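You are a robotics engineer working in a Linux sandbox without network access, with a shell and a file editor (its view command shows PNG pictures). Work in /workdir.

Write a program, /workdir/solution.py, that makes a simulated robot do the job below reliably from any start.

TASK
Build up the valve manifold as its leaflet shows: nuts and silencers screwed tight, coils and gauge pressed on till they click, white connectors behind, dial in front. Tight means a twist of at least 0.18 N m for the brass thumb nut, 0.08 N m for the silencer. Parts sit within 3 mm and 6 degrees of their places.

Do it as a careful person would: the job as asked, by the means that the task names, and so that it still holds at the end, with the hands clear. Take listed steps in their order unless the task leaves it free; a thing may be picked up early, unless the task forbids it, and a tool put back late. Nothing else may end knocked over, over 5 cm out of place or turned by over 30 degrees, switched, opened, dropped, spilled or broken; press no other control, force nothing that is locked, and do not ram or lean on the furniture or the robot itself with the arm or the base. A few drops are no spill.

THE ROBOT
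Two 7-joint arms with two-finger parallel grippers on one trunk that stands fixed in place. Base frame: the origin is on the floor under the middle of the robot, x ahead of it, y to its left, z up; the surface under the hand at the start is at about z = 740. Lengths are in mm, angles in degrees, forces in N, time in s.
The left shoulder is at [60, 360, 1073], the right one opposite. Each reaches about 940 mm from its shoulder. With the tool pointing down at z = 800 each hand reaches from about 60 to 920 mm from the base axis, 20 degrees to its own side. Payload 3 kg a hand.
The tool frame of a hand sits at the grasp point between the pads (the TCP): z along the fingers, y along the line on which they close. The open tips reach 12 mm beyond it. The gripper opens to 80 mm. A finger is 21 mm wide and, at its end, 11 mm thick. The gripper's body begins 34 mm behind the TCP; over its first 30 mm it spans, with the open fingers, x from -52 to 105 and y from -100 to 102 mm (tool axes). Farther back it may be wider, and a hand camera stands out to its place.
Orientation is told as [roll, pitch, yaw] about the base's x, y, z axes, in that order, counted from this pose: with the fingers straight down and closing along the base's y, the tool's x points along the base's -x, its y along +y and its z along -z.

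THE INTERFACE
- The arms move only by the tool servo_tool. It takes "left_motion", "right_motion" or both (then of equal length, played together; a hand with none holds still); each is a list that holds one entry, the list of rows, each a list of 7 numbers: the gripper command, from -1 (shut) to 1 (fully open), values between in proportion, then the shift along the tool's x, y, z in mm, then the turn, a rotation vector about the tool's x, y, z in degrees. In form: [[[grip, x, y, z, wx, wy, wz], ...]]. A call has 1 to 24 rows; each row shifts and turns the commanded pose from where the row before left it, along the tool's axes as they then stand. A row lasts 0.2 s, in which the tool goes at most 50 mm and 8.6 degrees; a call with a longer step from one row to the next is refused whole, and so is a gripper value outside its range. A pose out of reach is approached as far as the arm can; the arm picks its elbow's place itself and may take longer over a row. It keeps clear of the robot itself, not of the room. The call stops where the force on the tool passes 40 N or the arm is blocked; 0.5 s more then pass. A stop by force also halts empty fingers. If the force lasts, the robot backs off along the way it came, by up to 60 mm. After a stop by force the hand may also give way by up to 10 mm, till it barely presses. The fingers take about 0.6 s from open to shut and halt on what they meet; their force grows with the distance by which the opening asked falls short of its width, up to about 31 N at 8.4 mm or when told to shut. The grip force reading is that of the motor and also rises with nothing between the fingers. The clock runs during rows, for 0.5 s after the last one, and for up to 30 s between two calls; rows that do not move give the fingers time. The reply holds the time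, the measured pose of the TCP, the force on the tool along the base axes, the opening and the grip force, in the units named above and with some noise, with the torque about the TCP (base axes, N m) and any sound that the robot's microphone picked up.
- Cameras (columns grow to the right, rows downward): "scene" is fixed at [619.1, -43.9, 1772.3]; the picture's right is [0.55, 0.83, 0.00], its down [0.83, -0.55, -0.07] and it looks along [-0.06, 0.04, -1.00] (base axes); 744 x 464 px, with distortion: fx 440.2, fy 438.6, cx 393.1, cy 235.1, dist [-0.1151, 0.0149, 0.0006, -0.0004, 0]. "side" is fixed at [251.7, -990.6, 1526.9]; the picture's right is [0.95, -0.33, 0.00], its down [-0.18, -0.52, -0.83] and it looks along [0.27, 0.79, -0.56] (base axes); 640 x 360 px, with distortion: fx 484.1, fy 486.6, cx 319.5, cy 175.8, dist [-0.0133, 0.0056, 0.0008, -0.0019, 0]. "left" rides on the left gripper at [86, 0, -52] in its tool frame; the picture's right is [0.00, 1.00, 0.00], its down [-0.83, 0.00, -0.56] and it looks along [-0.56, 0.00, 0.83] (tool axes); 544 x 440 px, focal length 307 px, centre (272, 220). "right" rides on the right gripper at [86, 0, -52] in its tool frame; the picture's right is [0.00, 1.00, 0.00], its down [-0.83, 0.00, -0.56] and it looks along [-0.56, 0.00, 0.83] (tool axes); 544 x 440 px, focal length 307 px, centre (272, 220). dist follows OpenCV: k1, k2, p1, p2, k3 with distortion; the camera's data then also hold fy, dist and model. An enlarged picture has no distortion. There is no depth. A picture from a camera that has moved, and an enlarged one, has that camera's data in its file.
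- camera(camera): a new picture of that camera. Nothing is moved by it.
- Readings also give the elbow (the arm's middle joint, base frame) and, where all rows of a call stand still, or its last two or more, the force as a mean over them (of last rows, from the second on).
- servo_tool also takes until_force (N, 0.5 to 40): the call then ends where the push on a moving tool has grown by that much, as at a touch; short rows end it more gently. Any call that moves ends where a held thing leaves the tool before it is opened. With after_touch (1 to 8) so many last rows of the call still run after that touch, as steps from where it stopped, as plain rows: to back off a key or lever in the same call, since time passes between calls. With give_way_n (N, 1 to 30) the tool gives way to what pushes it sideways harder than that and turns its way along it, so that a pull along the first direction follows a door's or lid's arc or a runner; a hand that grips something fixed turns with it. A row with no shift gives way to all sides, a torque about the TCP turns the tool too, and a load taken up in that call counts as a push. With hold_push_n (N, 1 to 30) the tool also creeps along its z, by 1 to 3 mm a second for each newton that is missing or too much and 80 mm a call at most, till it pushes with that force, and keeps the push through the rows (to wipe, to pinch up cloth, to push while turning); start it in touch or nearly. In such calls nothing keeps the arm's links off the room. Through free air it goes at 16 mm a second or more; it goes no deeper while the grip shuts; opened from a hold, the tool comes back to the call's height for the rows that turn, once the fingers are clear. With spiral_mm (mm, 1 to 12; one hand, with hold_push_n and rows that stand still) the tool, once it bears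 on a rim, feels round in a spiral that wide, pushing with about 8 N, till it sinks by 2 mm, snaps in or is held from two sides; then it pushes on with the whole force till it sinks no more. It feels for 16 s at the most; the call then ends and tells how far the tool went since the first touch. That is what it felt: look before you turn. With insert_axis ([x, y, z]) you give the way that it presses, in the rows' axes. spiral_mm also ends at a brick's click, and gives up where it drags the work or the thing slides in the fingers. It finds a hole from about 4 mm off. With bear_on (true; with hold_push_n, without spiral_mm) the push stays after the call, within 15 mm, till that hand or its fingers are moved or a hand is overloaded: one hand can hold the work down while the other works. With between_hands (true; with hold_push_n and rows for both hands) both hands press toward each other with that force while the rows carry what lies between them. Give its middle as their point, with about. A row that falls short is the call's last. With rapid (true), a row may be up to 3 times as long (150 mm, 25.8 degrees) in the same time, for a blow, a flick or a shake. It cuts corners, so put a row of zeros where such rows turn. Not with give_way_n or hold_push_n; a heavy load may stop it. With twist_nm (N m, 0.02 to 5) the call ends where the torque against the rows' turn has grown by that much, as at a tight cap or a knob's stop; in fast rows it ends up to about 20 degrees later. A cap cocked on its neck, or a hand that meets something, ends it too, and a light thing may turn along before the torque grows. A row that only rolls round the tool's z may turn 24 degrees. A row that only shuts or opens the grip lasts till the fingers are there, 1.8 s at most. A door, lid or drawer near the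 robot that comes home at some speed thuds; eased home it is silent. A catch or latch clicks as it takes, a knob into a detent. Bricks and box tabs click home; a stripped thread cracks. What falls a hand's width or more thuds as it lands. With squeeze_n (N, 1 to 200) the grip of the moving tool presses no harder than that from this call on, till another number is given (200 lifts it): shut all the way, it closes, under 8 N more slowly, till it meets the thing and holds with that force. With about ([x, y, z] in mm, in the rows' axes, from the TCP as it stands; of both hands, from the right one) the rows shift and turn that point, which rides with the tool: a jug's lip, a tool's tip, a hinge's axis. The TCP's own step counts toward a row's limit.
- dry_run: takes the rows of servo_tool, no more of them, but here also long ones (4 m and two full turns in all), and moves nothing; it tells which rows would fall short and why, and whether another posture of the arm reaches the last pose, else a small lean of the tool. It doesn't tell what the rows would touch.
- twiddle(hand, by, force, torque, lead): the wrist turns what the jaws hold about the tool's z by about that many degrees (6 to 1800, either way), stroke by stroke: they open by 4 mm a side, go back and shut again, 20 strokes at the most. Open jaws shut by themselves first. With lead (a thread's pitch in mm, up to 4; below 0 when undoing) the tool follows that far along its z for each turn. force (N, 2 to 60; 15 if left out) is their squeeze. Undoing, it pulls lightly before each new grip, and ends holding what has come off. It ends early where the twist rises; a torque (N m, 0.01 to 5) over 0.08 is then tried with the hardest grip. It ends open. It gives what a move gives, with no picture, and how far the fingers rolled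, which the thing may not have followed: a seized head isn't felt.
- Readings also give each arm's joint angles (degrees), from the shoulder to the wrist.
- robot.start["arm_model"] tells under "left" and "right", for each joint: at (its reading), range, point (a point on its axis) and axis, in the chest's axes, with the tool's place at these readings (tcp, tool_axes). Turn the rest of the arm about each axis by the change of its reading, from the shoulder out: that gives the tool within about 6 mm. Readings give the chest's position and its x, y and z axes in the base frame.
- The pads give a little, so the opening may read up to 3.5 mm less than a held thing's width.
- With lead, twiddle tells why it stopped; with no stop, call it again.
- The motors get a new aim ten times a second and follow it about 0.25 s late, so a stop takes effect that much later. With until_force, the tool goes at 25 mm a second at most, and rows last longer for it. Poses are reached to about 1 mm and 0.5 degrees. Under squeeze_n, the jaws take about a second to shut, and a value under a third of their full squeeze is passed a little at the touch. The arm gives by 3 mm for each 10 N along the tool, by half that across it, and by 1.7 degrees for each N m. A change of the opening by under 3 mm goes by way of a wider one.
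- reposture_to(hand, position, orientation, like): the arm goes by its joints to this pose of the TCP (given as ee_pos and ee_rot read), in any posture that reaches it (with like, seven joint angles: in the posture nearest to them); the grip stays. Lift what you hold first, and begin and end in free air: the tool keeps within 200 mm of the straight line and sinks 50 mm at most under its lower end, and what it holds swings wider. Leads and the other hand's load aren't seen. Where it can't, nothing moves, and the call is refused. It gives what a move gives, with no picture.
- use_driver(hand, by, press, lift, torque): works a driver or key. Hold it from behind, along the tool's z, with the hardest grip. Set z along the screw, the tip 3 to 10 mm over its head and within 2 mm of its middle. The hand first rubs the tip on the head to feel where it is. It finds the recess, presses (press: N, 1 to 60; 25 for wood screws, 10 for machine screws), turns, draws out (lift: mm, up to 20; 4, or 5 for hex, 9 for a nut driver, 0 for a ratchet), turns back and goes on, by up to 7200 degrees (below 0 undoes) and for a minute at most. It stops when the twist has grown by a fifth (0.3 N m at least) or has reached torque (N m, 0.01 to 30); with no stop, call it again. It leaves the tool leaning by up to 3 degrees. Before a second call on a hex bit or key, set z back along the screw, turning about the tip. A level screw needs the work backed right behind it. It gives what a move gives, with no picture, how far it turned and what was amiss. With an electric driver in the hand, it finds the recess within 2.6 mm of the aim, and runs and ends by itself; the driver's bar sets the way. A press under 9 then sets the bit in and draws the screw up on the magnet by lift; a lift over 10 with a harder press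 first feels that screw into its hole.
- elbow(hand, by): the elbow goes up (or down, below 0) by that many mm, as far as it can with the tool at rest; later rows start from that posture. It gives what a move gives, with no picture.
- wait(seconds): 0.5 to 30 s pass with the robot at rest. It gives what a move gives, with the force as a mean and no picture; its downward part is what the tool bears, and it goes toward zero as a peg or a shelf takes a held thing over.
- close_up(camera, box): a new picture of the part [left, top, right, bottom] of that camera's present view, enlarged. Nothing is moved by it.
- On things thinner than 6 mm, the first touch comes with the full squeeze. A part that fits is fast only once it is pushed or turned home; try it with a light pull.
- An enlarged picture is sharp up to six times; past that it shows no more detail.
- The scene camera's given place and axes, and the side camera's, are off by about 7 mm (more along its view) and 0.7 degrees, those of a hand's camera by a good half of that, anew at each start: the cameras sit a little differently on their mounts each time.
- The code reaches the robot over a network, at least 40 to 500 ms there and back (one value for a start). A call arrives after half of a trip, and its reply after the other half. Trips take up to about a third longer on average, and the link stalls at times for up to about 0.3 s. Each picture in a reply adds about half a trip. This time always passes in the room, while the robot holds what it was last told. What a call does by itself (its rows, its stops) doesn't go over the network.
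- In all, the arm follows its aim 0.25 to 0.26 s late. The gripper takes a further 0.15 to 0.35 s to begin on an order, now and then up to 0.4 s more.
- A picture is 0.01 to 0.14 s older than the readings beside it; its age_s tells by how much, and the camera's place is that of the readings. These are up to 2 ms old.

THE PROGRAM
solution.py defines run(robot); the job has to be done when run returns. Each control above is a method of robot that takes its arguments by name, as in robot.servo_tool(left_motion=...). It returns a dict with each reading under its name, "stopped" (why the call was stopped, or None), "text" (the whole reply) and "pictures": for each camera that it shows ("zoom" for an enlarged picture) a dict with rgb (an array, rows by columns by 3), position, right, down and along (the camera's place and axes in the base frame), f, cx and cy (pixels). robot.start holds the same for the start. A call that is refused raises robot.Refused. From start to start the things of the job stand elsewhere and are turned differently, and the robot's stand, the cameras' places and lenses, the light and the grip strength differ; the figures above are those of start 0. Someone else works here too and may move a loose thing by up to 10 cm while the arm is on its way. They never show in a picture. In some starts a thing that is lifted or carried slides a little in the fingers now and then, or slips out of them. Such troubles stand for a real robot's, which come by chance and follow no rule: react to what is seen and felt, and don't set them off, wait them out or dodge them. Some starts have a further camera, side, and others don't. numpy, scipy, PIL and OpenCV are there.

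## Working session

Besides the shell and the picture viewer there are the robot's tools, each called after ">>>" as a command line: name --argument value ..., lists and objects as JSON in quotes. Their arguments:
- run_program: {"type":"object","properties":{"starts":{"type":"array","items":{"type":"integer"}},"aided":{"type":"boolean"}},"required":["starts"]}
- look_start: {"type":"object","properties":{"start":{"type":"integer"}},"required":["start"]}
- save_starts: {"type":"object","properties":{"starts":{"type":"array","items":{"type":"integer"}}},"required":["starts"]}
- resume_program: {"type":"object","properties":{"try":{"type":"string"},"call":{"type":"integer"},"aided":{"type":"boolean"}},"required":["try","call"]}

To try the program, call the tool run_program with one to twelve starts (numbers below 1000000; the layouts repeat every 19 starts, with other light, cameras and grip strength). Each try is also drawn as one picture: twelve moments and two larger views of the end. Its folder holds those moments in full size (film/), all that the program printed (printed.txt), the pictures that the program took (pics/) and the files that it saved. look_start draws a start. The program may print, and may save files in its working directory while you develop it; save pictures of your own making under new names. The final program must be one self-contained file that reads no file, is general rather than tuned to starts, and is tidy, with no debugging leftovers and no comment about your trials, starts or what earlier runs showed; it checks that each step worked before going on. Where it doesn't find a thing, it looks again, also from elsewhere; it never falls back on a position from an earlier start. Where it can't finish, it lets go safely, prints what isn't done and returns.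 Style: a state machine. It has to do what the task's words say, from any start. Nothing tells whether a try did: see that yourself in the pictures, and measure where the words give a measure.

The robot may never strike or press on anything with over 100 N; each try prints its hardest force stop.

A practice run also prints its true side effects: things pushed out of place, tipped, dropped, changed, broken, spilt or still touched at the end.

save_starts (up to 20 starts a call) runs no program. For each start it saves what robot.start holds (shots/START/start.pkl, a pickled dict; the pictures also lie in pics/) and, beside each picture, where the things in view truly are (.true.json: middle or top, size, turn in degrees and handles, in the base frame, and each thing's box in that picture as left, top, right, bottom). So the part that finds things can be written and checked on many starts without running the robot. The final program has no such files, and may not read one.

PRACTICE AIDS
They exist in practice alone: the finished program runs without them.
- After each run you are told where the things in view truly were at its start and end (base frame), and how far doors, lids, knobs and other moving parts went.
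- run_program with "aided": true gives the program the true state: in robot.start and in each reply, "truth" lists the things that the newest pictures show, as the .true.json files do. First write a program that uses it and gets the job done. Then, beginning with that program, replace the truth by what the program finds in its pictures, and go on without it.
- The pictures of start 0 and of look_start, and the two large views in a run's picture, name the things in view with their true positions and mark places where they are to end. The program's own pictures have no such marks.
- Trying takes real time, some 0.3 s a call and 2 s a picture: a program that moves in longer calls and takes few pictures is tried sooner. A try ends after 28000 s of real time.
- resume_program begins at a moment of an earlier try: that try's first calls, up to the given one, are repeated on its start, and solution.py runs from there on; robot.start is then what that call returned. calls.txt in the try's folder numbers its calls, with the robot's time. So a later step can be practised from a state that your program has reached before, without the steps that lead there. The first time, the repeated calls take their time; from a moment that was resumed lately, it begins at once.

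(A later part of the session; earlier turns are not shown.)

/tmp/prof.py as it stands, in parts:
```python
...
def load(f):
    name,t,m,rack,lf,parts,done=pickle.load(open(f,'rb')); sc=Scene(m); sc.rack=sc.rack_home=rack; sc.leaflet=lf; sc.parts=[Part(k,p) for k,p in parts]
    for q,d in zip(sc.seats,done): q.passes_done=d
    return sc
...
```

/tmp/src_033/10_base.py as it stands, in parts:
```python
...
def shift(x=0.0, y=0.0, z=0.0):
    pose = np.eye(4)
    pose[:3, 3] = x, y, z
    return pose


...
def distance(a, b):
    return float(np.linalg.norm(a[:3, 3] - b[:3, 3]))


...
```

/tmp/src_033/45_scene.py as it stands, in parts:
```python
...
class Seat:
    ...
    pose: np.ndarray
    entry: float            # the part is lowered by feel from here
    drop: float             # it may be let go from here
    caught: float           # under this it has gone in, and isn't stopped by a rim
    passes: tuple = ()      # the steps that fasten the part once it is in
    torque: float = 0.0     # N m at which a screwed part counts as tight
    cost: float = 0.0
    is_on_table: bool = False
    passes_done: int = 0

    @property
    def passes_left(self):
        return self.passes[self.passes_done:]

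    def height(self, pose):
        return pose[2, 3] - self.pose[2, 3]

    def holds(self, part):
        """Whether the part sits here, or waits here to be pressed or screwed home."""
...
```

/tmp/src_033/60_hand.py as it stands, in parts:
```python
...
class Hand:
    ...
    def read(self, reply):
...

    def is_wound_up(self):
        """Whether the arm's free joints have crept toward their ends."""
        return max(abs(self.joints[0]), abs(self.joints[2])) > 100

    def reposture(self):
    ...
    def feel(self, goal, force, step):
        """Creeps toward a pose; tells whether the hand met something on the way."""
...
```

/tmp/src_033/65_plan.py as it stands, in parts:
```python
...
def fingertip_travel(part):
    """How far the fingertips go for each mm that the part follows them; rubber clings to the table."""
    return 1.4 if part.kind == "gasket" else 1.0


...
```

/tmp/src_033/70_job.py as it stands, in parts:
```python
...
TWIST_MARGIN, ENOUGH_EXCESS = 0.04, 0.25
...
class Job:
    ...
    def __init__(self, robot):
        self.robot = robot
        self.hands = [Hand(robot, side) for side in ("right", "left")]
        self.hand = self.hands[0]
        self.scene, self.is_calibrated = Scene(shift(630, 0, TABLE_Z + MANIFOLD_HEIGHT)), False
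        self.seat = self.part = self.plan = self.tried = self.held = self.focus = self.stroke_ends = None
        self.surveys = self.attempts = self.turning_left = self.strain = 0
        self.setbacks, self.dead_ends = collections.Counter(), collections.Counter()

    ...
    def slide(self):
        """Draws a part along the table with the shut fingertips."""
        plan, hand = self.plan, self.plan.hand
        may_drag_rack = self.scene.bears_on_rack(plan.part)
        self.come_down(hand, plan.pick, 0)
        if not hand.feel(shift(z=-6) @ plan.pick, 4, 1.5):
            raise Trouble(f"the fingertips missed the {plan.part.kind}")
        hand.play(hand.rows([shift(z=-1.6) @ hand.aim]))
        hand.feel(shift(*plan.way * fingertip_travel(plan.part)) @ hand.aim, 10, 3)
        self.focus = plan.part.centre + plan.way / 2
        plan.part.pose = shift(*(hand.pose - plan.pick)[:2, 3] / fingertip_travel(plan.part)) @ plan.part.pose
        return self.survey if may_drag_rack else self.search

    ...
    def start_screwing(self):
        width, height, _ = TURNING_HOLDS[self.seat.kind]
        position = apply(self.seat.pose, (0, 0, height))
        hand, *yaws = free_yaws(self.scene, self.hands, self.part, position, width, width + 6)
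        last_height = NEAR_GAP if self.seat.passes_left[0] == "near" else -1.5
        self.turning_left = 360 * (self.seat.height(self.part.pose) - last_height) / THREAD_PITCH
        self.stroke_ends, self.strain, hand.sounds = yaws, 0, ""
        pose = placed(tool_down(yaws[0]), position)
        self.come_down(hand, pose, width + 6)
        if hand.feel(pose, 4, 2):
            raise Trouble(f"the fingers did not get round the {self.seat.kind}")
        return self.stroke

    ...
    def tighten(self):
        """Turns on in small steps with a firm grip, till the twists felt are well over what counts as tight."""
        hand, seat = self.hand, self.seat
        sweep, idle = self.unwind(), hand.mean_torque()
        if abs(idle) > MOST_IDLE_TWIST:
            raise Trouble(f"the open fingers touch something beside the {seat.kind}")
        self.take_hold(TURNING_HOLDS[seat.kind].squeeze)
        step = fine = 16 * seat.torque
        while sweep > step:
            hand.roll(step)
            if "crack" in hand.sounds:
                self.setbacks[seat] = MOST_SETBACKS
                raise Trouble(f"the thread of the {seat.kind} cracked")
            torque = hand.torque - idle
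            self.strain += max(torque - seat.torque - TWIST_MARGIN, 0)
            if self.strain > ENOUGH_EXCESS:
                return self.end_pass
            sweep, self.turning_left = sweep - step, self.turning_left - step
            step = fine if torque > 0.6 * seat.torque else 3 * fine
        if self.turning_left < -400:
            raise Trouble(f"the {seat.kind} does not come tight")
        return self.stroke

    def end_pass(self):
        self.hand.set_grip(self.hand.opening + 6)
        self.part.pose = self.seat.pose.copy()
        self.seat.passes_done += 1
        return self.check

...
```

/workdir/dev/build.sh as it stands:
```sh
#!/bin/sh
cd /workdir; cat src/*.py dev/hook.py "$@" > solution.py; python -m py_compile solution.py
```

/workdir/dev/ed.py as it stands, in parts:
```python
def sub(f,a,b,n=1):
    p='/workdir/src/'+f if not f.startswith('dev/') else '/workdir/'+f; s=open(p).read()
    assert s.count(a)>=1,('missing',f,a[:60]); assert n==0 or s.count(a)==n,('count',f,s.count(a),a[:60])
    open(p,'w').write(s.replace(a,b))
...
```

```bash
cd /workdir; export OMP_NUM_THREADS=1; cat > /tmp/e3.py <<'E'
exec(open('/workdir/dev/ed.py').read())
sub('60_hand.py','''    def is_wound_up(self):
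        """Whether the arm's free joints have crept toward their ends."""
        return max(abs(self.joints[0]), abs(self.joints[2])) > 100
''','''    def is_wound_up(self):
        """Whether the arm's free joints have crept toward their ends."""
        return max(abs(self.joints[0]), abs(self.joints[2])) > (35 if distance(self.aim, self.park) < 10 else 100)
''')
sub('70_job.py',"""        hand.feel(shift(*plan.way * fingertip_travel(plan.part)) @ hand.aim, 10, 3)
""","""        end = shift(*plan.way * fingertip_travel(plan.part)) @ hand.aim
        for _ in range(1 if may_drag_rack else 3):
            if not hand.feel(end, 10, 3):
                break
""")
sub('70_job.py',"self.stroke_ends, self.strain, hand.sounds = yaws, 0, \"\"","self.stroke_ends, hand.sounds = yaws, \"\"")
sub('70_job.py',"self.surveys = self.attempts = self.turning_left = self.strain = 0","self.surveys = self.attempts = self.turning_left = 0")
sub('70_job.py',"""            self.strain += max(torque - seat.torque - TWIST_MARGIN, 0)
            if self.strain > ENOUGH_EXCESS:""","""            seat.excess += max(torque - seat.torque - TWIST_MARGIN, 0)
            if seat.excess > ENOUGH_EXCESS:""")
sub('70_job.py',"""        self.seat.passes_done += 1
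        return self.check""","""        self.seat.passes_done, self.seat.excess = self.seat.passes_done + 1, 0
        return self.check""")
sub('45_scene.py',"""    passes_done: int = 0
""","""    passes_done: int = 0
    excess: float = 0.0     # N m by which the twists felt so far have passed the tight one, summed up
""")
E
python /tmp/e3.py; python - <<'E'
import pickle,glob
for f in sorted(glob.glob('/workdir/shots/*/start.pkl'))[:19]:
    d=pickle.load(open(f,'rb')); print([round(x) for x in d['left_joint angles']],[round(x) for x in d['right_joint angles']])
E
grep -h "joints" runs/033_*/log.txt | tr -d '[],' | awk '{ if ($6>148) print $3,$5; if ($13>148) print $10,$12}' | sort -n | uniq -c | awk '{printf "%s,%s ", $2,$3}'
```

```text
[7, 0, 4, 125, 0, 54, 10] [14, -8, 6, 124, 1, 64, 20]
[6, 2, 2, 124, 0, 55, 8] [4, -6, 5, 120, 1, 67, 9]
[9, -16, 8, 145, 3, 51, 15] [8, -2, 5, 120, 0, 61, 13]
[2, -23, 2, 145, 1, 58, 3] [19, 14, 4, 108, -1, 58, 24]
[21, 0, 6, 124, 0, 57, 28] [7, -17, 5, 145, 2, 52, 11]
[8, 4, 6, 109, 0, 68, 14] [8, -22, 7, 143, 3, 59, 13]
[17, -14, 7, 128, 2, 66, 24] [9, 6, 4, 116, -1, 58, 14]
[18, -4, 5, 118, 0, 65, 22] [13, -9, 5, 122, 1, 67, 18]
[5, 6, 4, 114, 0, 60, 10] [12, -20, 8, 134, 3, 66, 18]
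[5, 6, 4, 107, 0, 66, 9] [9, -9, 5, 131, 1, 58, 14]
[5, -23, 7, 146, 3, 57, 10] [17, 11, 4, 105, -1, 64, 21]
[18, -10, 6, 133, 1, 57, 23] [6, -7, 6, 129, 1, 59, 11]
[7, -16, 7, 145, 3, 52, 12] [14, 1, 4, 118, 0, 61, 18]
[9, -3, 5, 115, 0, 68, 14] [5, -4, 5, 120, 0, 65, 10]
[14, -9, 6, 137, 1, 52, 19] [7, -26, 6, 139, 3, 67, 11]
[11, -1, 5, 118, 0, 63, 16] [6, -4, 5, 130, 0, 54, 11]
[14, 5, 7, 113, -1, 62, 22] [0, -16, 1, 140, 0, 56, 1]
[9, -12, 6, 136, 2, 56, 15] [11, 10, 5, 111, -1, 59, 16]
[17, 12, 4, 105, -1, 63, 21] [6, -20, 6, 140, 2, 60, 11]
-61,68 -53,47 -52,47 -49,43 -48,42 -48,43 -43,38 -36,31 -35,29 -34,28 -33,27 -31,25 -30,25 -26,20 -26,21 -24,18 -23,17 -23,18 -21,16 -19,13 -18,12 -17,12 -16,10 -16,11 -12,6 -12,7 -11,5 -9,3 -7,1 -6,0 -4,-2 -3,-3 -2,-4 -1,-4 -1,-5 0,-6 1,-7 3,-9 4,-10 6,-12 6,-13 7,-13 8,-14 9,-15 10,-16 11,-17 13,-20 18,-24 18,-25 19,-25 21,-27 23,-29 24,-31 27,-34 28,-34 37,-44 38,-44 40,-46 42,-48 58,-62 
```

```bash
cd /workdir; dev/build.sh; cp -r src /tmp/src_034
```

```text
(no output)
```

>>> run_program --starts '[76,77,79,80,81,83,84,85,88,89,93,94]'

```text
start 76: the program ran to its end; ended at 2427 s after 1218 calls; force stops 0; side effects: none; picture: runs/034_start76/film.png
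truly, at the start (base frame, mm): valve gasket middle [546.0, 146.0, 744.0], turned -58.0 degrees; valve gasket middle [698.0, 265.0, 741.0], turned 84.0 degrees; valve gasket middle [566.0, 214.0, 741.0], turned 75.0 degrees; valve gasket middle [704.0, 112.0, 749.0], turned 69.0 degrees; blue valve middle [799.0, -282.0, 761.0], turned -97.0 degrees; yellow valve middle [797.0, -227.0, 761.0], turned -69.0 degrees; red valve middle [765.0, -159.0, 761.0], turned -88.0 degrees; blanking block middle [557.0, -259.0, 752.0], turned -101.0 degrees; clamp bar middle [680.0, 23.0, 744.0], turned 75.0 degrees; solenoid coil middle [675.0, -149.0, 752.0], turned -84.0 degrees; solenoid coil middle [706.0, -211.0, 752.0], turned -71.0 degrees; solenoid coil middle [726.0, -256.0, 752.0], turned -103.0 degrees; brass thumb nut middle [640.0, 200.0, 747.0], turned -79.0 degrees; silencer middle [780.0, -45.0, 773.0], turned 0.0 degrees; brass thumb nut middle [647.0, -240.0, 747.0], turned 33.0 degrees; silencer middle [780.0, -97.0, 773.0], turned 0.0 degrees
truly, at the end (base frame, mm): valve gasket middle [610.0, -52.0, 773.0], turned 90.0 degrees; valve gasket middle [610.0, -15.0, 773.0], turned -90.0 degrees; valve gasket middle [610.0, 56.0, 773.0], turned 90.0 degrees; valve gasket middle [610.0, 20.0, 773.0], turned 90.0 degrees; blue valve middle [610.0, 56.0, 796.0], turned -90.0 degrees; yellow valve middle [610.0, 20.0, 796.0], turned -90.0 degrees; red valve middle [610.0, -52.0, 796.0], turned -90.0 degrees; blanking block middle [610.0, -15.0, 786.0], turned -90.0 degrees; clamp bar middle [594.0, 2.0, 802.0], turned -90.0 degrees; solenoid coil middle [628.0, -52.0, 810.0], turned -90.0 degrees; solenoid coil middle [628.0, 56.0, 811.0], turned -90.0 degrees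; solenoid coil middle [628.0, 20.0, 811.0], turned -90.0 degrees; brass thumb nut middle [594.0, 88.0, 814.0], turned -53.0 degrees; silencer middle [622.0, -122.0, 785.0], turned 41.0 degrees; brass thumb nut middle [594.0, -84.0, 813.0], turned -117.0 degrees; silencer middle [622.0, -168.0, 785.0], turned 42.0 degrees
the manifold is built up

start 77: the program ran to its end; ended at 2498 s after 1102 calls; force stops 0; side effects: none; picture: runs/034_start77/film.png
truly, at the start (base frame, mm): valve gasket middle [536.0, 88.0, 741.0], turned -37.0 degrees; valve gasket middle [715.0, 249.0, 741.0], turned 101.0 degrees; valve gasket middle [687.0, 160.0, 741.0], turned 45.0 degrees; valve gasket middle [703.0, -68.0, 749.0], turned -128.0 degrees; blue valve middle [786.0, -262.0, 761.0], turned -99.0 degrees; yellow valve middle [775.0, -210.0, 761.0], turned -86.0 degrees; red valve middle [775.0, -165.0, 761.0], turned -92.0 degrees; blanking block middle [541.0, -85.0, 752.0], turned -147.0 degrees; clamp bar middle [699.0, 17.0, 744.0], turned -92.0 degrees; solenoid coil middle [703.0, -146.0, 752.0], turned -85.0 degrees; solenoid coil middle [674.0, -199.0, 752.0], turned -96.0 degrees; solenoid coil middle [656.0, -260.0, 752.0], turned -77.0 degrees; brass thumb nut middle [570.0, 200.0, 747.0], turned 63.0 degrees; silencer middle [780.0, -45.0, 773.0], turned 0.0 degrees; brass thumb nut middle [605.0, -264.0, 747.0], turned -15.0 degrees; silencer middle [776.0, -134.0, 758.0], turned 67.0 degrees
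truly, at the end (base frame, mm): valve gasket middle [610.0, -52.0, 773.0], turned 90.0 degrees; valve gasket middle [610.0, -15.0, 773.0], turned 90.0 degrees; valve gasket middle [611.0, 56.0, 773.0], turned -90.0 degrees; valve gasket middle [610.0, 20.0, 773.0], turned -90.0 degrees; blue valve middle [610.0, 56.0, 796.0], turned -90.0 degrees; yellow valve middle [610.0, 20.0, 796.0], turned -90.0 degrees; red valve middle [610.0, -51.0, 796.0], turned -90.0 degrees; blanking block middle [610.0, -16.0, 786.0], turned -90.0 degrees; clamp bar middle [594.0, 3.0, 802.0], turned -90.0 degrees; solenoid coil middle [628.0, 56.0, 811.0], turned -90.0 degrees; solenoid coil middle [628.0, -51.0, 810.0], turned -90.0 degrees; solenoid coil middle [628.0, 20.0, 811.0], turned -90.0 degrees; brass thumb nut middle [594.0, -84.0, 813.0], turned -96.0 degrees; silencer middle [622.0, -122.0, 785.0], turned 68.0 degrees; brass thumb nut middle [594.0, 88.0, 814.0], turned -16.0 degrees; silencer middle [622.0, -168.0, 785.0], turned 37.0 degrees
212 grasp: the fingers missed the gasket
2029 approach: the silencer is not where it was expected
2254 check: the silencer is not where it was expected
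the manifold is built up

start 79: the program ran to its end; ended at 2240 s after 983 calls; force stops 1, the hardest at 40 N; side effects: none; picture: runs/034_start79/film.png
truly, at the start (base frame, mm): valve gasket middle [721.0, 205.0, 748.0], turned 20.0 degrees; valve gasket middle [711.0, 49.0, 741.0], turned -38.0 degrees; valve gasket middle [543.0, -124.0, 741.0], turned 7.0 degrees; valve gasket middle [666.0, 80.0, 744.0], turned -151.0 degrees; blue valve middle [782.0, -268.0, 761.0], turned -61.0 degrees; yellow valve middle [785.0, -208.0, 761.0], turned -103.0 degrees; red valve middle [785.0, -156.0, 761.0], turned -90.0 degrees; blanking block middle [707.0, -32.0, 752.0], turned 20.0 degrees; clamp bar middle [709.0, 209.0, 744.0], turned 89.0 degrees; solenoid coil middle [671.0, -122.0, 752.0], turned 89.0 degrees; solenoid coil middle [714.0, -169.0, 752.0], turned -120.0 degrees; solenoid coil middle [691.0, -263.0, 752.0], turned -104.0 degrees; brass thumb nut middle [554.0, 82.0, 747.0], turned -23.0 degrees; silencer middle [780.0, -45.0, 773.0], turned 0.0 degrees; brass thumb nut middle [611.0, -264.0, 747.0], turned 28.0 degrees; silencer middle [780.0, -97.0, 773.0], turned 0.0 degrees
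truly, at the end (base frame, mm): valve gasket middle [610.0, 20.0, 773.0], turned -90.0 degrees; valve gasket middle [610.0, -16.0, 773.0], turned -89.0 degrees; valve gasket middle [611.0, 56.0, 773.0], turned 90.0 degrees; valve gasket middle [610.0, -52.0, 773.0], turned -90.0 degrees; blue valve middle [610.0, 56.0, 796.0], turned -90.0 degrees; yellow valve middle [611.0, 20.0, 796.0], turned -90.0 degrees; red valve middle [611.0, -52.0, 796.0], turned -90.0 degrees; blanking block middle [611.0, -16.0, 786.0], turned 89.0 degrees; clamp bar middle [594.0, 1.0, 802.0], turned 90.0 degrees; solenoid coil middle [629.0, -52.0, 810.0], turned -90.0 degrees; solenoid coil middle [628.0, 56.0, 811.0], turned -90.0 degrees; solenoid coil middle [629.0, 20.0, 811.0], turned -90.0 degrees; brass thumb nut middle [594.0, 88.0, 814.0], turned 136.0 degrees; silencer middle [622.0, -168.0, 785.0], turned 45.0 degrees; brass thumb nut middle [594.0, -84.0, 813.0], turned 5.0 degrees; silencer middle [622.0, -122.0, 785.0], turned 49.0 degrees
471 approach: the gasket is not where it was expected
the manifold is built up

start 80: the program ran to its end; ended at 2023 s after 1013 calls; force stops 0; side effects: none; picture: runs/034_start80/film.png
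truly, at the start (base frame, mm): valve gasket middle [727.0, 92.0, 748.0], turned 104.0 degrees; valve gasket middle [746.0, 164.0, 743.0], turned 179.0 degrees; valve gasket middle [685.0, 267.0, 741.0], turned -134.0 degrees; valve gasket middle [759.0, 74.0, 750.0], turned -60.0 degrees; blue valve middle [769.0, -259.0, 761.0], turned -52.0 degrees; yellow valve middle [758.0, -207.0, 761.0], turned -89.0 degrees; red valve middle [699.0, -67.0, 761.0], turned -82.0 degrees; blanking block middle [561.0, -104.0, 752.0], turned 177.0 degrees; clamp bar middle [702.0, 105.0, 744.0], turned -92.0 degrees; solenoid coil middle [687.0, -120.0, 752.0], turned -140.0 degrees; solenoid coil middle [665.0, -170.0, 752.0], turned -92.0 degrees; solenoid coil middle [708.0, -270.0, 752.0], turned -93.0 degrees; brass thumb nut middle [552.0, 146.0, 747.0], turned 76.0 degrees; silencer middle [781.0, -53.0, 773.0], turned -2.0 degrees; brass thumb nut middle [630.0, -260.0, 747.0], turned -10.0 degrees; silencer middle [780.0, -105.0, 773.0], turned -2.0 degrees
truly, at the end (base frame, mm): valve gasket middle [610.0, -16.0, 773.0], turned -90.0 degrees; valve gasket middle [611.0, 57.0, 773.0], turned 90.0 degrees; valve gasket middle [610.0, 20.0, 773.0], turned -90.0 degrees; valve gasket middle [610.0, -51.0, 773.0], turned -90.0 degrees; blue valve middle [611.0, 55.0, 796.0], turned -90.0 degrees; yellow valve middle [610.0, 20.0, 796.0], turned -90.0 degrees; red valve middle [610.0, -52.0, 796.0], turned -90.0 degrees; blanking block middle [609.0, -15.0, 786.0], turned 90.0 degrees; clamp bar middle [594.0, 1.0, 802.0], turned -90.0 degrees; solenoid coil middle [628.0, -52.0, 810.0], turned -90.0 degrees; solenoid coil middle [629.0, 55.0, 811.0], turned -90.0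 degrees; solenoid coil middle [628.0, 20.0, 811.0], turned -90.0 degrees; brass thumb nut middle [594.0, 88.0, 814.0], turned 74.0 degrees; silencer middle [622.0, -122.0, 785.0], turned 58.0 degrees; brass thumb nut middle [594.0, -84.0, 813.0], turned -44.0 degrees; silencer middle [622.0, -168.0, 785.0], turned 6.0 degrees
the manifold is built up

start 81: the program ran to its end; ended at 2328 s after 1003 calls; force stops 0; side effects: none; picture: runs/034_start81/film.png
truly, at the start (base frame, mm): valve gasket middle [702.0, 48.0, 749.0], turned 83.0 degrees; valve gasket middle [630.0, 180.0, 741.0], turned -10.0 degrees; valve gasket middle [818.0, 33.0, 744.0], turned -171.0 degrees; valve gasket middle [719.0, 91.0, 745.0], turned -29.0 degrees; blue valve middle [802.0, -375.0, 761.0], turned -87.0 degrees; yellow valve middle [675.0, -185.0, 761.0], turned -91.0 degrees; red valve middle [779.0, -281.0, 761.0], turned 60.0 degrees; blanking block middle [683.0, -118.0, 752.0], turned 109.0 degrees; clamp bar middle [689.0, 84.0, 744.0], turned 96.0 degrees; solenoid coil middle [686.0, -249.0, 752.0], turned -82.0 degrees; solenoid coil middle [714.0, -294.0, 752.0], turned 106.0 degrees; solenoid coil middle [600.0, -326.0, 752.0], turned -69.0 degrees; brass thumb nut middle [627.0, 116.0, 747.0], turned 28.0 degrees; silencer middle [780.0, -145.0, 773.0], turned 0.0 degrees; brass thumb nut middle [651.0, -318.0, 748.0], turned 79.0 degrees; silencer middle [820.0, -232.0, 751.0], turned 163.0 degrees
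truly, at the end (base frame, mm): valve gasket middle [609.0, -80.0, 773.0], turned -90.0 degrees; valve gasket middle [609.0, -44.0, 773.0], turned -88.0 degrees; valve gasket middle [611.0, -151.0, 773.0], turned 90.0 degrees; valve gasket middle [610.0, -115.0, 773.0], turned -90.0 degrees; blue valve middle [611.0, -44.0, 796.0], turned -90.0 degrees; yellow valve middle [609.0, -80.0, 796.0], turned -90.0 degrees; red valve middle [610.0, -152.0, 796.0], turned -90.0 degrees; blanking block middle [611.0, -116.0, 786.0], turned 90.0 degrees; clamp bar middle [594.0, -98.0, 802.0], turned 91.0 degrees; solenoid coil middle [628.0, -152.0, 810.0], turned -90.0 degrees; solenoid coil middle [629.0, -44.0, 811.0], turned -90.0 degrees; solenoid coil middle [627.0, -80.0, 811.0], turned -90.0 degrees; brass thumb nut middle [594.0, -184.0, 813.0], turned -128.0 degrees; silencer middle [622.0, -222.0, 785.0], turned -64.0 degrees; brass thumb nut middle [594.0, -12.0, 814.0], turned 135.0 degrees; silencer middle [622.0, -268.0, 785.0], turned -24.0 degrees
821 grasp: the fingers missed the block
the manifold is built up

start 83: the program ran to its end; ended at 2646 s after 1000 calls; force stops 0; side effects: none; picture: runs/034_start83/film.png
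truly, at the start (base frame, mm): valve gasket middle [731.0, -37.0, 744.0], turned 36.0 degrees; valve gasket middle [696.0, -142.0, 746.0], turned -124.0 degrees; valve gasket middle [698.0, 36.0, 746.0], turned -52.0 degrees; valve gasket middle [679.0, 132.0, 741.0], turned -97.0 degrees; blue valve middle [770.0, -370.0, 761.0], turned -46.0 degrees; yellow valve middle [765.0, -305.0, 761.0], turned -88.0 degrees; red valve middle [764.0, -260.0, 761.0], turned -85.0 degrees; blanking block middle [542.0, -181.0, 752.0], turned -52.0 degrees; clamp bar middle [666.0, -34.0, 744.0], turned -89.0 degrees; solenoid coil middle [688.0, -216.0, 752.0], turned -119.0 degrees; solenoid coil middle [698.0, -305.0, 752.0], turned -80.0 degrees; solenoid coil middle [687.0, -361.0, 752.0], turned -65.0 degrees; brass thumb nut middle [591.0, 78.0, 748.0], turned -54.0 degrees; silencer middle [780.0, -145.0, 773.0], turned 0.0 degrees; brass thumb nut middle [609.0, -373.0, 747.0], turned -18.0 degrees; silencer middle [780.0, -197.0, 773.0], turned 0.0 degrees
truly, at the end (base frame, mm): valve gasket middle [611.0, -152.0, 773.0], turned 90.0 degrees; valve gasket middle [611.0, -116.0, 773.0], turned 90.0 degrees; valve gasket middle [610.0, -79.0, 773.0], turned -90.0 degrees; valve gasket middle [611.0, -44.0, 773.0], turned -90.0 degrees; blue valve middle [610.0, -44.0, 796.0], turned -90.0 degrees; yellow valve middle [610.0, -81.0, 796.0], turned -90.0 degrees; red valve middle [611.0, -152.0, 796.0], turned -90.0 degrees; blanking block middle [611.0, -116.0, 786.0], turned -90.0 degrees; clamp bar middle [595.0, -98.0, 802.0], turned -90.0 degrees; solenoid coil middle [629.0, -152.0, 810.0], turned -89.0 degrees; solenoid coil middle [628.0, -44.0, 811.0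], turned -90.0 degrees; solenoid coil middle [628.0, -81.0, 811.0], turned -90.0 degrees; brass thumb nut middle [594.0, -12.0, 814.0], turned -22.0 degrees; silencer middle [622.0, -222.0, 785.0], turned -73.0 degrees; brass thumb nut middle [594.0, -184.0, 813.0], turned -71.0 degrees; silencer middle [622.0, -268.0, 785.0], turned 44.0 degrees
the manifold is built up

start 84: the program ran to its end; ended at 1928 s after 911 calls; force stops 0; side effects: none; picture: runs/034_start84/film.png
truly, at the start (base frame, mm): valve gasket middle [808.0, 227.0, 751.0], turned -29.0 degrees; valve gasket middle [698.0, 243.0, 741.0], turned 28.0 degrees; valve gasket middle [584.0, 288.0, 741.0], turned 175.0 degrees; valve gasket middle [696.0, 133.0, 749.0], turned -92.0 degrees; blue valve middle [768.0, -274.0, 761.0], turned 140.0 degrees; yellow valve middle [775.0, -209.0, 761.0], turned -90.0 degrees; red valve middle [771.0, -141.0, 761.0], turned -96.0 degrees; blanking block middle [691.0, -83.0, 752.0], turned 38.0 degrees; clamp bar middle [678.0, 58.0, 744.0], turned -97.0 degrees; solenoid coil middle [681.0, -152.0, 752.0], turned -84.0 degrees; solenoid coil middle [690.0, -199.0, 752.0], turned -68.0 degrees; solenoid coil middle [667.0, -263.0, 752.0], turned -101.0 degrees; brass thumb nut middle [570.0, 205.0, 747.0], turned 13.0 degrees; silencer middle [784.0, -39.0, 773.0], turned 1.0 degrees; brass thumb nut middle [571.0, -252.0, 747.0], turned -31.0 degrees; silencer middle [785.0, -91.0, 773.0], turned 1.0 degrees
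truly, at the end (base frame, mm): valve gasket middle [610.0, -52.0, 773.0], turned 90.0 degrees; valve gasket middle [610.0, 20.0, 773.0], turned 90.0 degrees; valve gasket middle [610.0, -16.0, 773.0], turned -90.0 degrees; valve gasket middle [611.0, 57.0, 773.0], turned -90.0 degrees; blue valve middle [610.0, 56.0, 796.0], turned -90.0 degrees; yellow valve middle [610.0, 20.0, 796.0], turned -90.0 degrees; red valve middle [611.0, -52.0, 796.0], turned -90.0 degrees; blanking block middle [610.0, -15.0, 786.0], turned 90.0 degrees; clamp bar middle [595.0, 2.0, 802.0], turned 90.0 degrees; solenoid coil middle [629.0, -52.0, 810.0], turned -90.0 degrees; solenoid coil middle [628.0, 56.0, 811.0], turned -90.0 degrees; solenoid coil middle [628.0, 20.0, 811.0], turned -90.0 degrees; brass thumb nut middle [594.0, 88.0, 814.0], turned 13.0 degrees; silencer middle [622.0, -168.0, 785.0], turned 32.0 degrees; brass thumb nut middle [594.0, -84.0, 813.0], turned -79.0 degrees; silencer middle [622.0, -122.0, 785.0], turned 101.0 degrees
the manifold is built up

start 85: the program ran to its end; ended at 2405 s after 1078 calls; force stops 0; side effects: none; picture: runs/034_start85/film.png
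truly, at the start (base frame, mm): valve gasket middle [582.0, 134.0, 741.0], turned -89.0 degrees; valve gasket middle [714.0, 21.0, 749.0], turned -53.0 degrees; valve gasket middle [549.0, -123.0, 741.0], turned -34.0 degrees; valve gasket middle [725.0, -145.0, 741.0], turned 15.0 degrees; blue valve middle [788.0, -379.0, 761.0], turned -94.0 degrees; yellow valve middle [763.0, -318.0, 761.0], turned -105.0 degrees; red valve middle [795.0, -218.0, 761.0], turned -101.0 degrees; blanking block middle [673.0, 148.0, 752.0], turned 10.0 degrees; clamp bar middle [693.0, -52.0, 744.0], turned -97.0 degrees; solenoid coil middle [693.0, -219.0, 752.0], turned -103.0 degrees; solenoid coil middle [697.0, -298.0, 752.0], turned -101.0 degrees; solenoid coil middle [780.0, -266.0, 752.0], turned -68.0 degrees; brass thumb nut middle [719.0, 85.0, 747.0], turned -13.0 degrees; silencer middle [793.0, -115.0, 773.0], turned 0.0 degrees; brass thumb nut middle [642.0, -329.0, 747.0], turned 135.0 degrees; silencer middle [793.0, -167.0, 773.0], turned 0.0 degrees
truly, at the end (base frame, mm): valve gasket middle [610.0, -44.0, 773.0], turned -90.0 degrees; valve gasket middle [609.0, -115.0, 773.0], turned -90.0 degrees; valve gasket middle [609.0, -152.0, 773.0], turned -90.0 degrees; valve gasket middle [610.0, -79.0, 773.0], turned 90.0 degrees; blue valve middle [611.0, -44.0, 796.0], turned -90.0 degrees; yellow valve middle [610.0, -79.0, 796.0], turned -90.0 degrees; red valve middle [609.0, -151.0, 796.0], turned -90.0 degrees; blanking block middle [610.0, -115.0, 786.0], turned -90.0 degrees; clamp bar middle [595.0, -97.0, 802.0], turned -90.0 degrees; solenoid coil middle [627.0, -151.0, 810.0], turned -90.0 degrees; solenoid coil middle [629.0, -44.0, 811.0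], turned -90.0 degrees; solenoid coil middle [628.0, -79.0, 811.0], turned -90.0 degrees; brass thumb nut middle [594.0, -12.0, 814.0], turned 29.0 degrees; silencer middle [622.0, -268.0, 785.0], turned 49.0 degrees; brass thumb nut middle [594.0, -184.0, 813.0], turned 56.0 degrees; silencer middle [622.0, -222.0, 785.0], turned -67.0 degrees
502 check: the right hand did not get to [ 610. -144.  861.]
1089 carry: the part slipped out of the fingers
the manifold is built up

start 88: the program ran to its end; ended at 2306 s after 1020 calls; force stops 0; side effects: none; picture: runs/034_start88/film.png
truly, at the start (base frame, mm): valve gasket middle [741.0, 67.0, 753.0], turned -156.0 degrees; valve gasket middle [657.0, 107.0, 747.0], turned 109.0 degrees; valve gasket middle [542.0, -54.0, 741.0], turned 38.0 degrees; valve gasket middle [799.0, 10.0, 745.0], turned -7.0 degrees; blue valve middle [754.0, -364.0, 761.0], turned -66.0 degrees; yellow valve middle [795.0, -303.0, 761.0], turned -110.0 degrees; red valve middle [759.0, -257.0, 761.0], turned -86.0 degrees; blanking block middle [556.0, -143.0, 752.0], turned 1.0 degrees; clamp bar middle [679.0, 75.0, 744.0], turned -83.0 degrees; solenoid coil middle [671.0, -228.0, 752.0], turned -97.0 degrees; solenoid coil middle [670.0, -274.0, 752.0], turned -65.0 degrees; solenoid coil middle [673.0, -337.0, 752.0], turned 131.0 degrees; brass thumb nut middle [625.0, 155.0, 747.0], turned -23.0 degrees; silencer middle [763.0, -145.0, 773.0], turned 0.0 degrees; brass thumb nut middle [577.0, -331.0, 747.0], turned 110.0 degrees; silencer middle [763.0, -197.0, 773.0], turned 0.0 degrees
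truly, at the end (base frame, mm): valve gasket middle [610.0, -45.0, 773.0], turned -90.0 degrees; valve gasket middle [611.0, -80.0, 773.0], turned 92.0 degrees; valve gasket middle [610.0, -116.0, 773.0], turned -89.0 degrees; valve gasket middle [610.0, -151.0, 773.0], turned -90.0 degrees; blue valve middle [610.0, -44.0, 796.0], turned -90.0 degrees; yellow valve middle [610.0, -80.0, 796.0], turned -90.0 degrees; red valve middle [610.0, -152.0, 796.0], turned -90.0 degrees; blanking block middle [611.0, -115.0, 786.0], turned 90.0 degrees; clamp bar middle [595.0, -97.0, 802.0], turned -90.0 degrees; solenoid coil middle [628.0, -44.0, 811.0], turned -90.0 degrees; solenoid coil middle [628.0, -152.0, 810.0], turned -90.0 degrees; solenoid coil middle [628.0, -79.0, 811.0], turned -90.0 degrees; brass thumb nut middle [594.0, -12.0, 814.0], turned -101.0 degrees; silencer middle [622.0, -222.0, 785.0], turned -75.0 degrees; brass thumb nut middle [594.0, -184.0, 813.0], turned -51.0 degrees; silencer middle [622.0, -268.0, 785.0], turned 32.0 degrees
the manifold is built up

start 89: the program ran to its end; ended at 3506 s after 1261 calls; force stops 0; side effects: vm coil1 on the floor; picture: runs/034_start89/film.png
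truly, at the start (base frame, mm): valve gasket middle [559.0, 136.0, 741.0], turned -68.0 degrees; valve gasket middle [686.0, 102.0, 741.0], turned -115.0 degrees; valve gasket middle [799.0, 27.0, 753.0], turned 63.0 degrees; valve gasket middle [720.0, -16.0, 741.0], turned 23.0 degrees; blue valve middle [769.0, -309.0, 761.0], turned -95.0 degrees; yellow valve middle [767.0, -266.0, 761.0], turned -82.0 degrees; red valve middle [798.0, -222.0, 761.0], turned -92.0 degrees; blanking block middle [852.0, -358.0, 752.0], turned 62.0 degrees; clamp bar middle [546.0, 18.0, 744.0], turned 90.0 degrees; solenoid coil middle [676.0, -109.0, 752.0], turned -118.0 degrees; solenoid coil middle [645.0, -306.0, 752.0], turned -82.0 degrees; solenoid coil middle [668.0, -259.0, 752.0], turned -83.0 degrees; brass thumb nut middle [584.0, 202.0, 747.0], turned -150.0 degrees; silencer middle [791.0, -92.0, 773.0], turned 1.0 degrees; brass thumb nut middle [585.0, -299.0, 747.0], turned -101.0 degrees; silencer middle [791.0, -144.0, 773.0], turned 1.0 degrees
truly, at the end (base frame, mm): valve gasket middle [610.0, -30.0, 773.0], turned -90.0 degrees; valve gasket middle [609.0, 5.0, 773.0], turned -90.0 degrees; valve gasket middle [610.0, -101.0, 773.0], turned -90.0 degrees; valve gasket middle [611.0, -65.0, 773.0], turned 90.0 degrees; blue valve middle [610.0, 6.0, 796.0], turned -90.0 degrees; yellow valve middle [611.0, -29.0, 796.0], turned -90.0 degrees; red valve middle [610.0, -101.0, 796.0], turned -90.0 degrees; blanking block middle [611.0, -66.0, 786.0], turned 89.0 degrees; clamp bar middle [594.0, -48.0, 802.0], turned 91.0 degrees; solenoid coil middle [628.0, 6.0, 811.0], turned -90.0 degrees; solenoid coil middle [47.0, -845.0, 11.0], turned -92.0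 degrees; solenoid coil middle [628.0, -29.0, 811.0], turned -90.0 degrees; brass thumb nut middle [594.0, 38.0, 814.0], turned -109.0 degrees; silencer middle [791.0, -91.0, 773.0], turned 1.0 degrees; brass thumb nut middle [594.0, -134.0, 813.0], turned -161.0 degrees; silencer middle [792.0, -143.0, 773.0], turned 1.0 degrees
1025 carry: the part slipped out of the fingers
1604 carry: the part slipped out of the fingers
1666 carry: the part slipped out of the fingers
1813 carry: the part slipped out of the fingers
1987 carry: the part slipped out of the fingers
2078 pull: the coil is upside down
not done: the coil at [ 14. -54.  26.] on the manifold
not done: the gauge at [  8. 127.   0.] on the manifold
not done: the silencer at [  12. -124.    0.] on the manifold
not done: the silencer at [  12. -170.    0.] on the manifold

start 93: the program ran to its end; ended at 2136 s after 1024 calls; force stops 0; side effects: none; picture: runs/034_start93/film.png
truly, at the start (base frame, mm): valve gasket middle [680.0, -49.0, 741.0], turned 97.0 degrees; valve gasket middle [688.0, 93.0, 741.0], turned -21.0 degrees; valve gasket middle [629.0, 152.0, 741.0], turned -136.0 degrees; valve gasket middle [769.0, 150.0, 753.0], turned 119.0 degrees; blue valve middle [765.0, -380.0, 761.0], turned -93.0 degrees; yellow valve middle [789.0, -333.0, 761.0], turned -75.0 degrees; red valve middle [777.0, -223.0, 761.0], turned -104.0 degrees; blanking block middle [558.0, 139.0, 752.0], turned 90.0 degrees; clamp bar middle [683.0, 70.0, 746.0], turned -75.0 degrees; solenoid coil middle [687.0, -174.0, 752.0], turned -73.0 degrees; solenoid coil middle [663.0, -286.0, 752.0], turned 9.0 degrees; solenoid coil middle [667.0, -351.0, 752.0], turned -164.0 degrees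; brass thumb nut middle [614.0, 90.0, 747.0], turned 13.0 degrees; silencer middle [788.0, -117.0, 773.0], turned 1.0 degrees; brass thumb nut middle [574.0, -330.0, 747.0], turned 112.0 degrees; silencer middle [789.0, -169.0, 773.0], turned 1.0 degrees
truly, at the end (base frame, mm): valve gasket middle [609.0, -43.0, 773.0], turned 90.0 degrees; valve gasket middle [610.0, -152.0, 773.0], turned -90.0 degrees; valve gasket middle [610.0, -115.0, 773.0], turned 90.0 degrees; valve gasket middle [610.0, -81.0, 773.0], turned 90.0 degrees; blue valve middle [609.0, -44.0, 796.0], turned -90.0 degrees; yellow valve middle [611.0, -80.0, 796.0], turned -90.0 degrees; red valve middle [611.0, -153.0, 796.0], turned -90.0 degrees; blanking block middle [610.0, -117.0, 786.0], turned 90.0 degrees; clamp bar middle [594.0, -98.0, 802.0], turned -90.0 degrees; solenoid coil middle [629.0, -153.0, 810.0], turned -90.0 degrees; solenoid coil middle [629.0, -80.0, 811.0], turned -90.0 degrees; solenoid coil middle [627.0, -44.0, 811.0], turned -90.0 degrees; brass thumb nut middle [594.0, -12.0, 814.0], turned 63.0 degrees; silencer middle [622.0, -222.0, 785.0], turned 91.0 degrees; brass thumb nut middle [594.0, -184.0, 813.0], turned -64.0 degrees; silencer middle [622.0, -268.0, 785.0], turned 46.0 degrees
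the manifold is built up

start 94: the program ran to its end; ended at 2443 s after 1180 calls; force stops 0; side effects: none; picture: runs/034_start94/film.png
truly, at the start (base frame, mm): valve gasket middle [743.0, 272.0, 741.0], turned -52.0 degrees; valve gasket middle [812.0, 100.0, 753.0], turned -177.0 degrees; valve gasket middle [708.0, 132.0, 748.0], turned 75.0 degrees; valve gasket middle [602.0, 281.0, 741.0], turned 161.0 degrees; blue valve middle [795.0, -245.0, 761.0], turned -93.0 degrees; yellow valve middle [761.0, -191.0, 761.0], turned -91.0 degrees; red valve middle [785.0, -143.0, 761.0], turned -100.0 degrees; blanking block middle [554.0, 129.0, 752.0], turned 176.0 degrees; clamp bar middle [696.0, 128.0, 744.0], turned -89.0 degrees; solenoid coil middle [662.0, -115.0, 752.0], turned 23.0 degrees; solenoid coil middle [711.0, -89.0, 752.0], turned -99.0 degrees; solenoid coil middle [689.0, -173.0, 752.0], turned -114.0 degrees; brass thumb nut middle [639.0, 217.0, 747.0], turned 4.0 degrees; silencer middle [787.0, -32.0, 773.0], turned -1.0 degrees; brass thumb nut middle [630.0, -240.0, 747.0], turned 2.0 degrees; silencer middle [786.0, -84.0, 773.0], turned -1.0 degrees
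truly, at the end (base frame, mm): valve gasket middle [609.0, -16.0, 773.0], turned 90.0 degrees; valve gasket middle [611.0, -52.0, 773.0], turned 90.0 degrees; valve gasket middle [611.0, 56.0, 773.0], turned 90.0 degrees; valve gasket middle [611.0, 21.0, 773.0], turned 90.0 degrees; blue valve middle [611.0, 56.0, 796.0], turned -90.0 degrees; yellow valve middle [610.0, 21.0, 796.0], turned -90.0 degrees; red valve middle [610.0, -51.0, 796.0], turned -90.0 degrees; blanking block middle [611.0, -15.0, 786.0], turned 90.0 degrees; clamp bar middle [595.0, 1.0, 802.0], turned -90.0 degrees; solenoid coil middle [628.0, -51.0, 810.0], turned -90.0 degrees; solenoid coil middle [629.0, 56.0, 811.0], turned -90.0 degrees; solenoid coil middle [628.0, 21.0, 811.0], turned -90.0 degrees; brass thumb nut middle [594.0, -84.0, 813.0], turned -166.0 degrees; silencer middle [622.0, -168.0, 785.0], turned 6.0 degrees; brass thumb nut middle [594.0, 88.0, 814.0], turned -29.0 degrees; silencer middle [622.0, -122.0, 785.0], turned 49.0 degrees
257 grasp: the fingers met something on their way down
871 approach: the bar is not where it was expected
the manifold is built up
```

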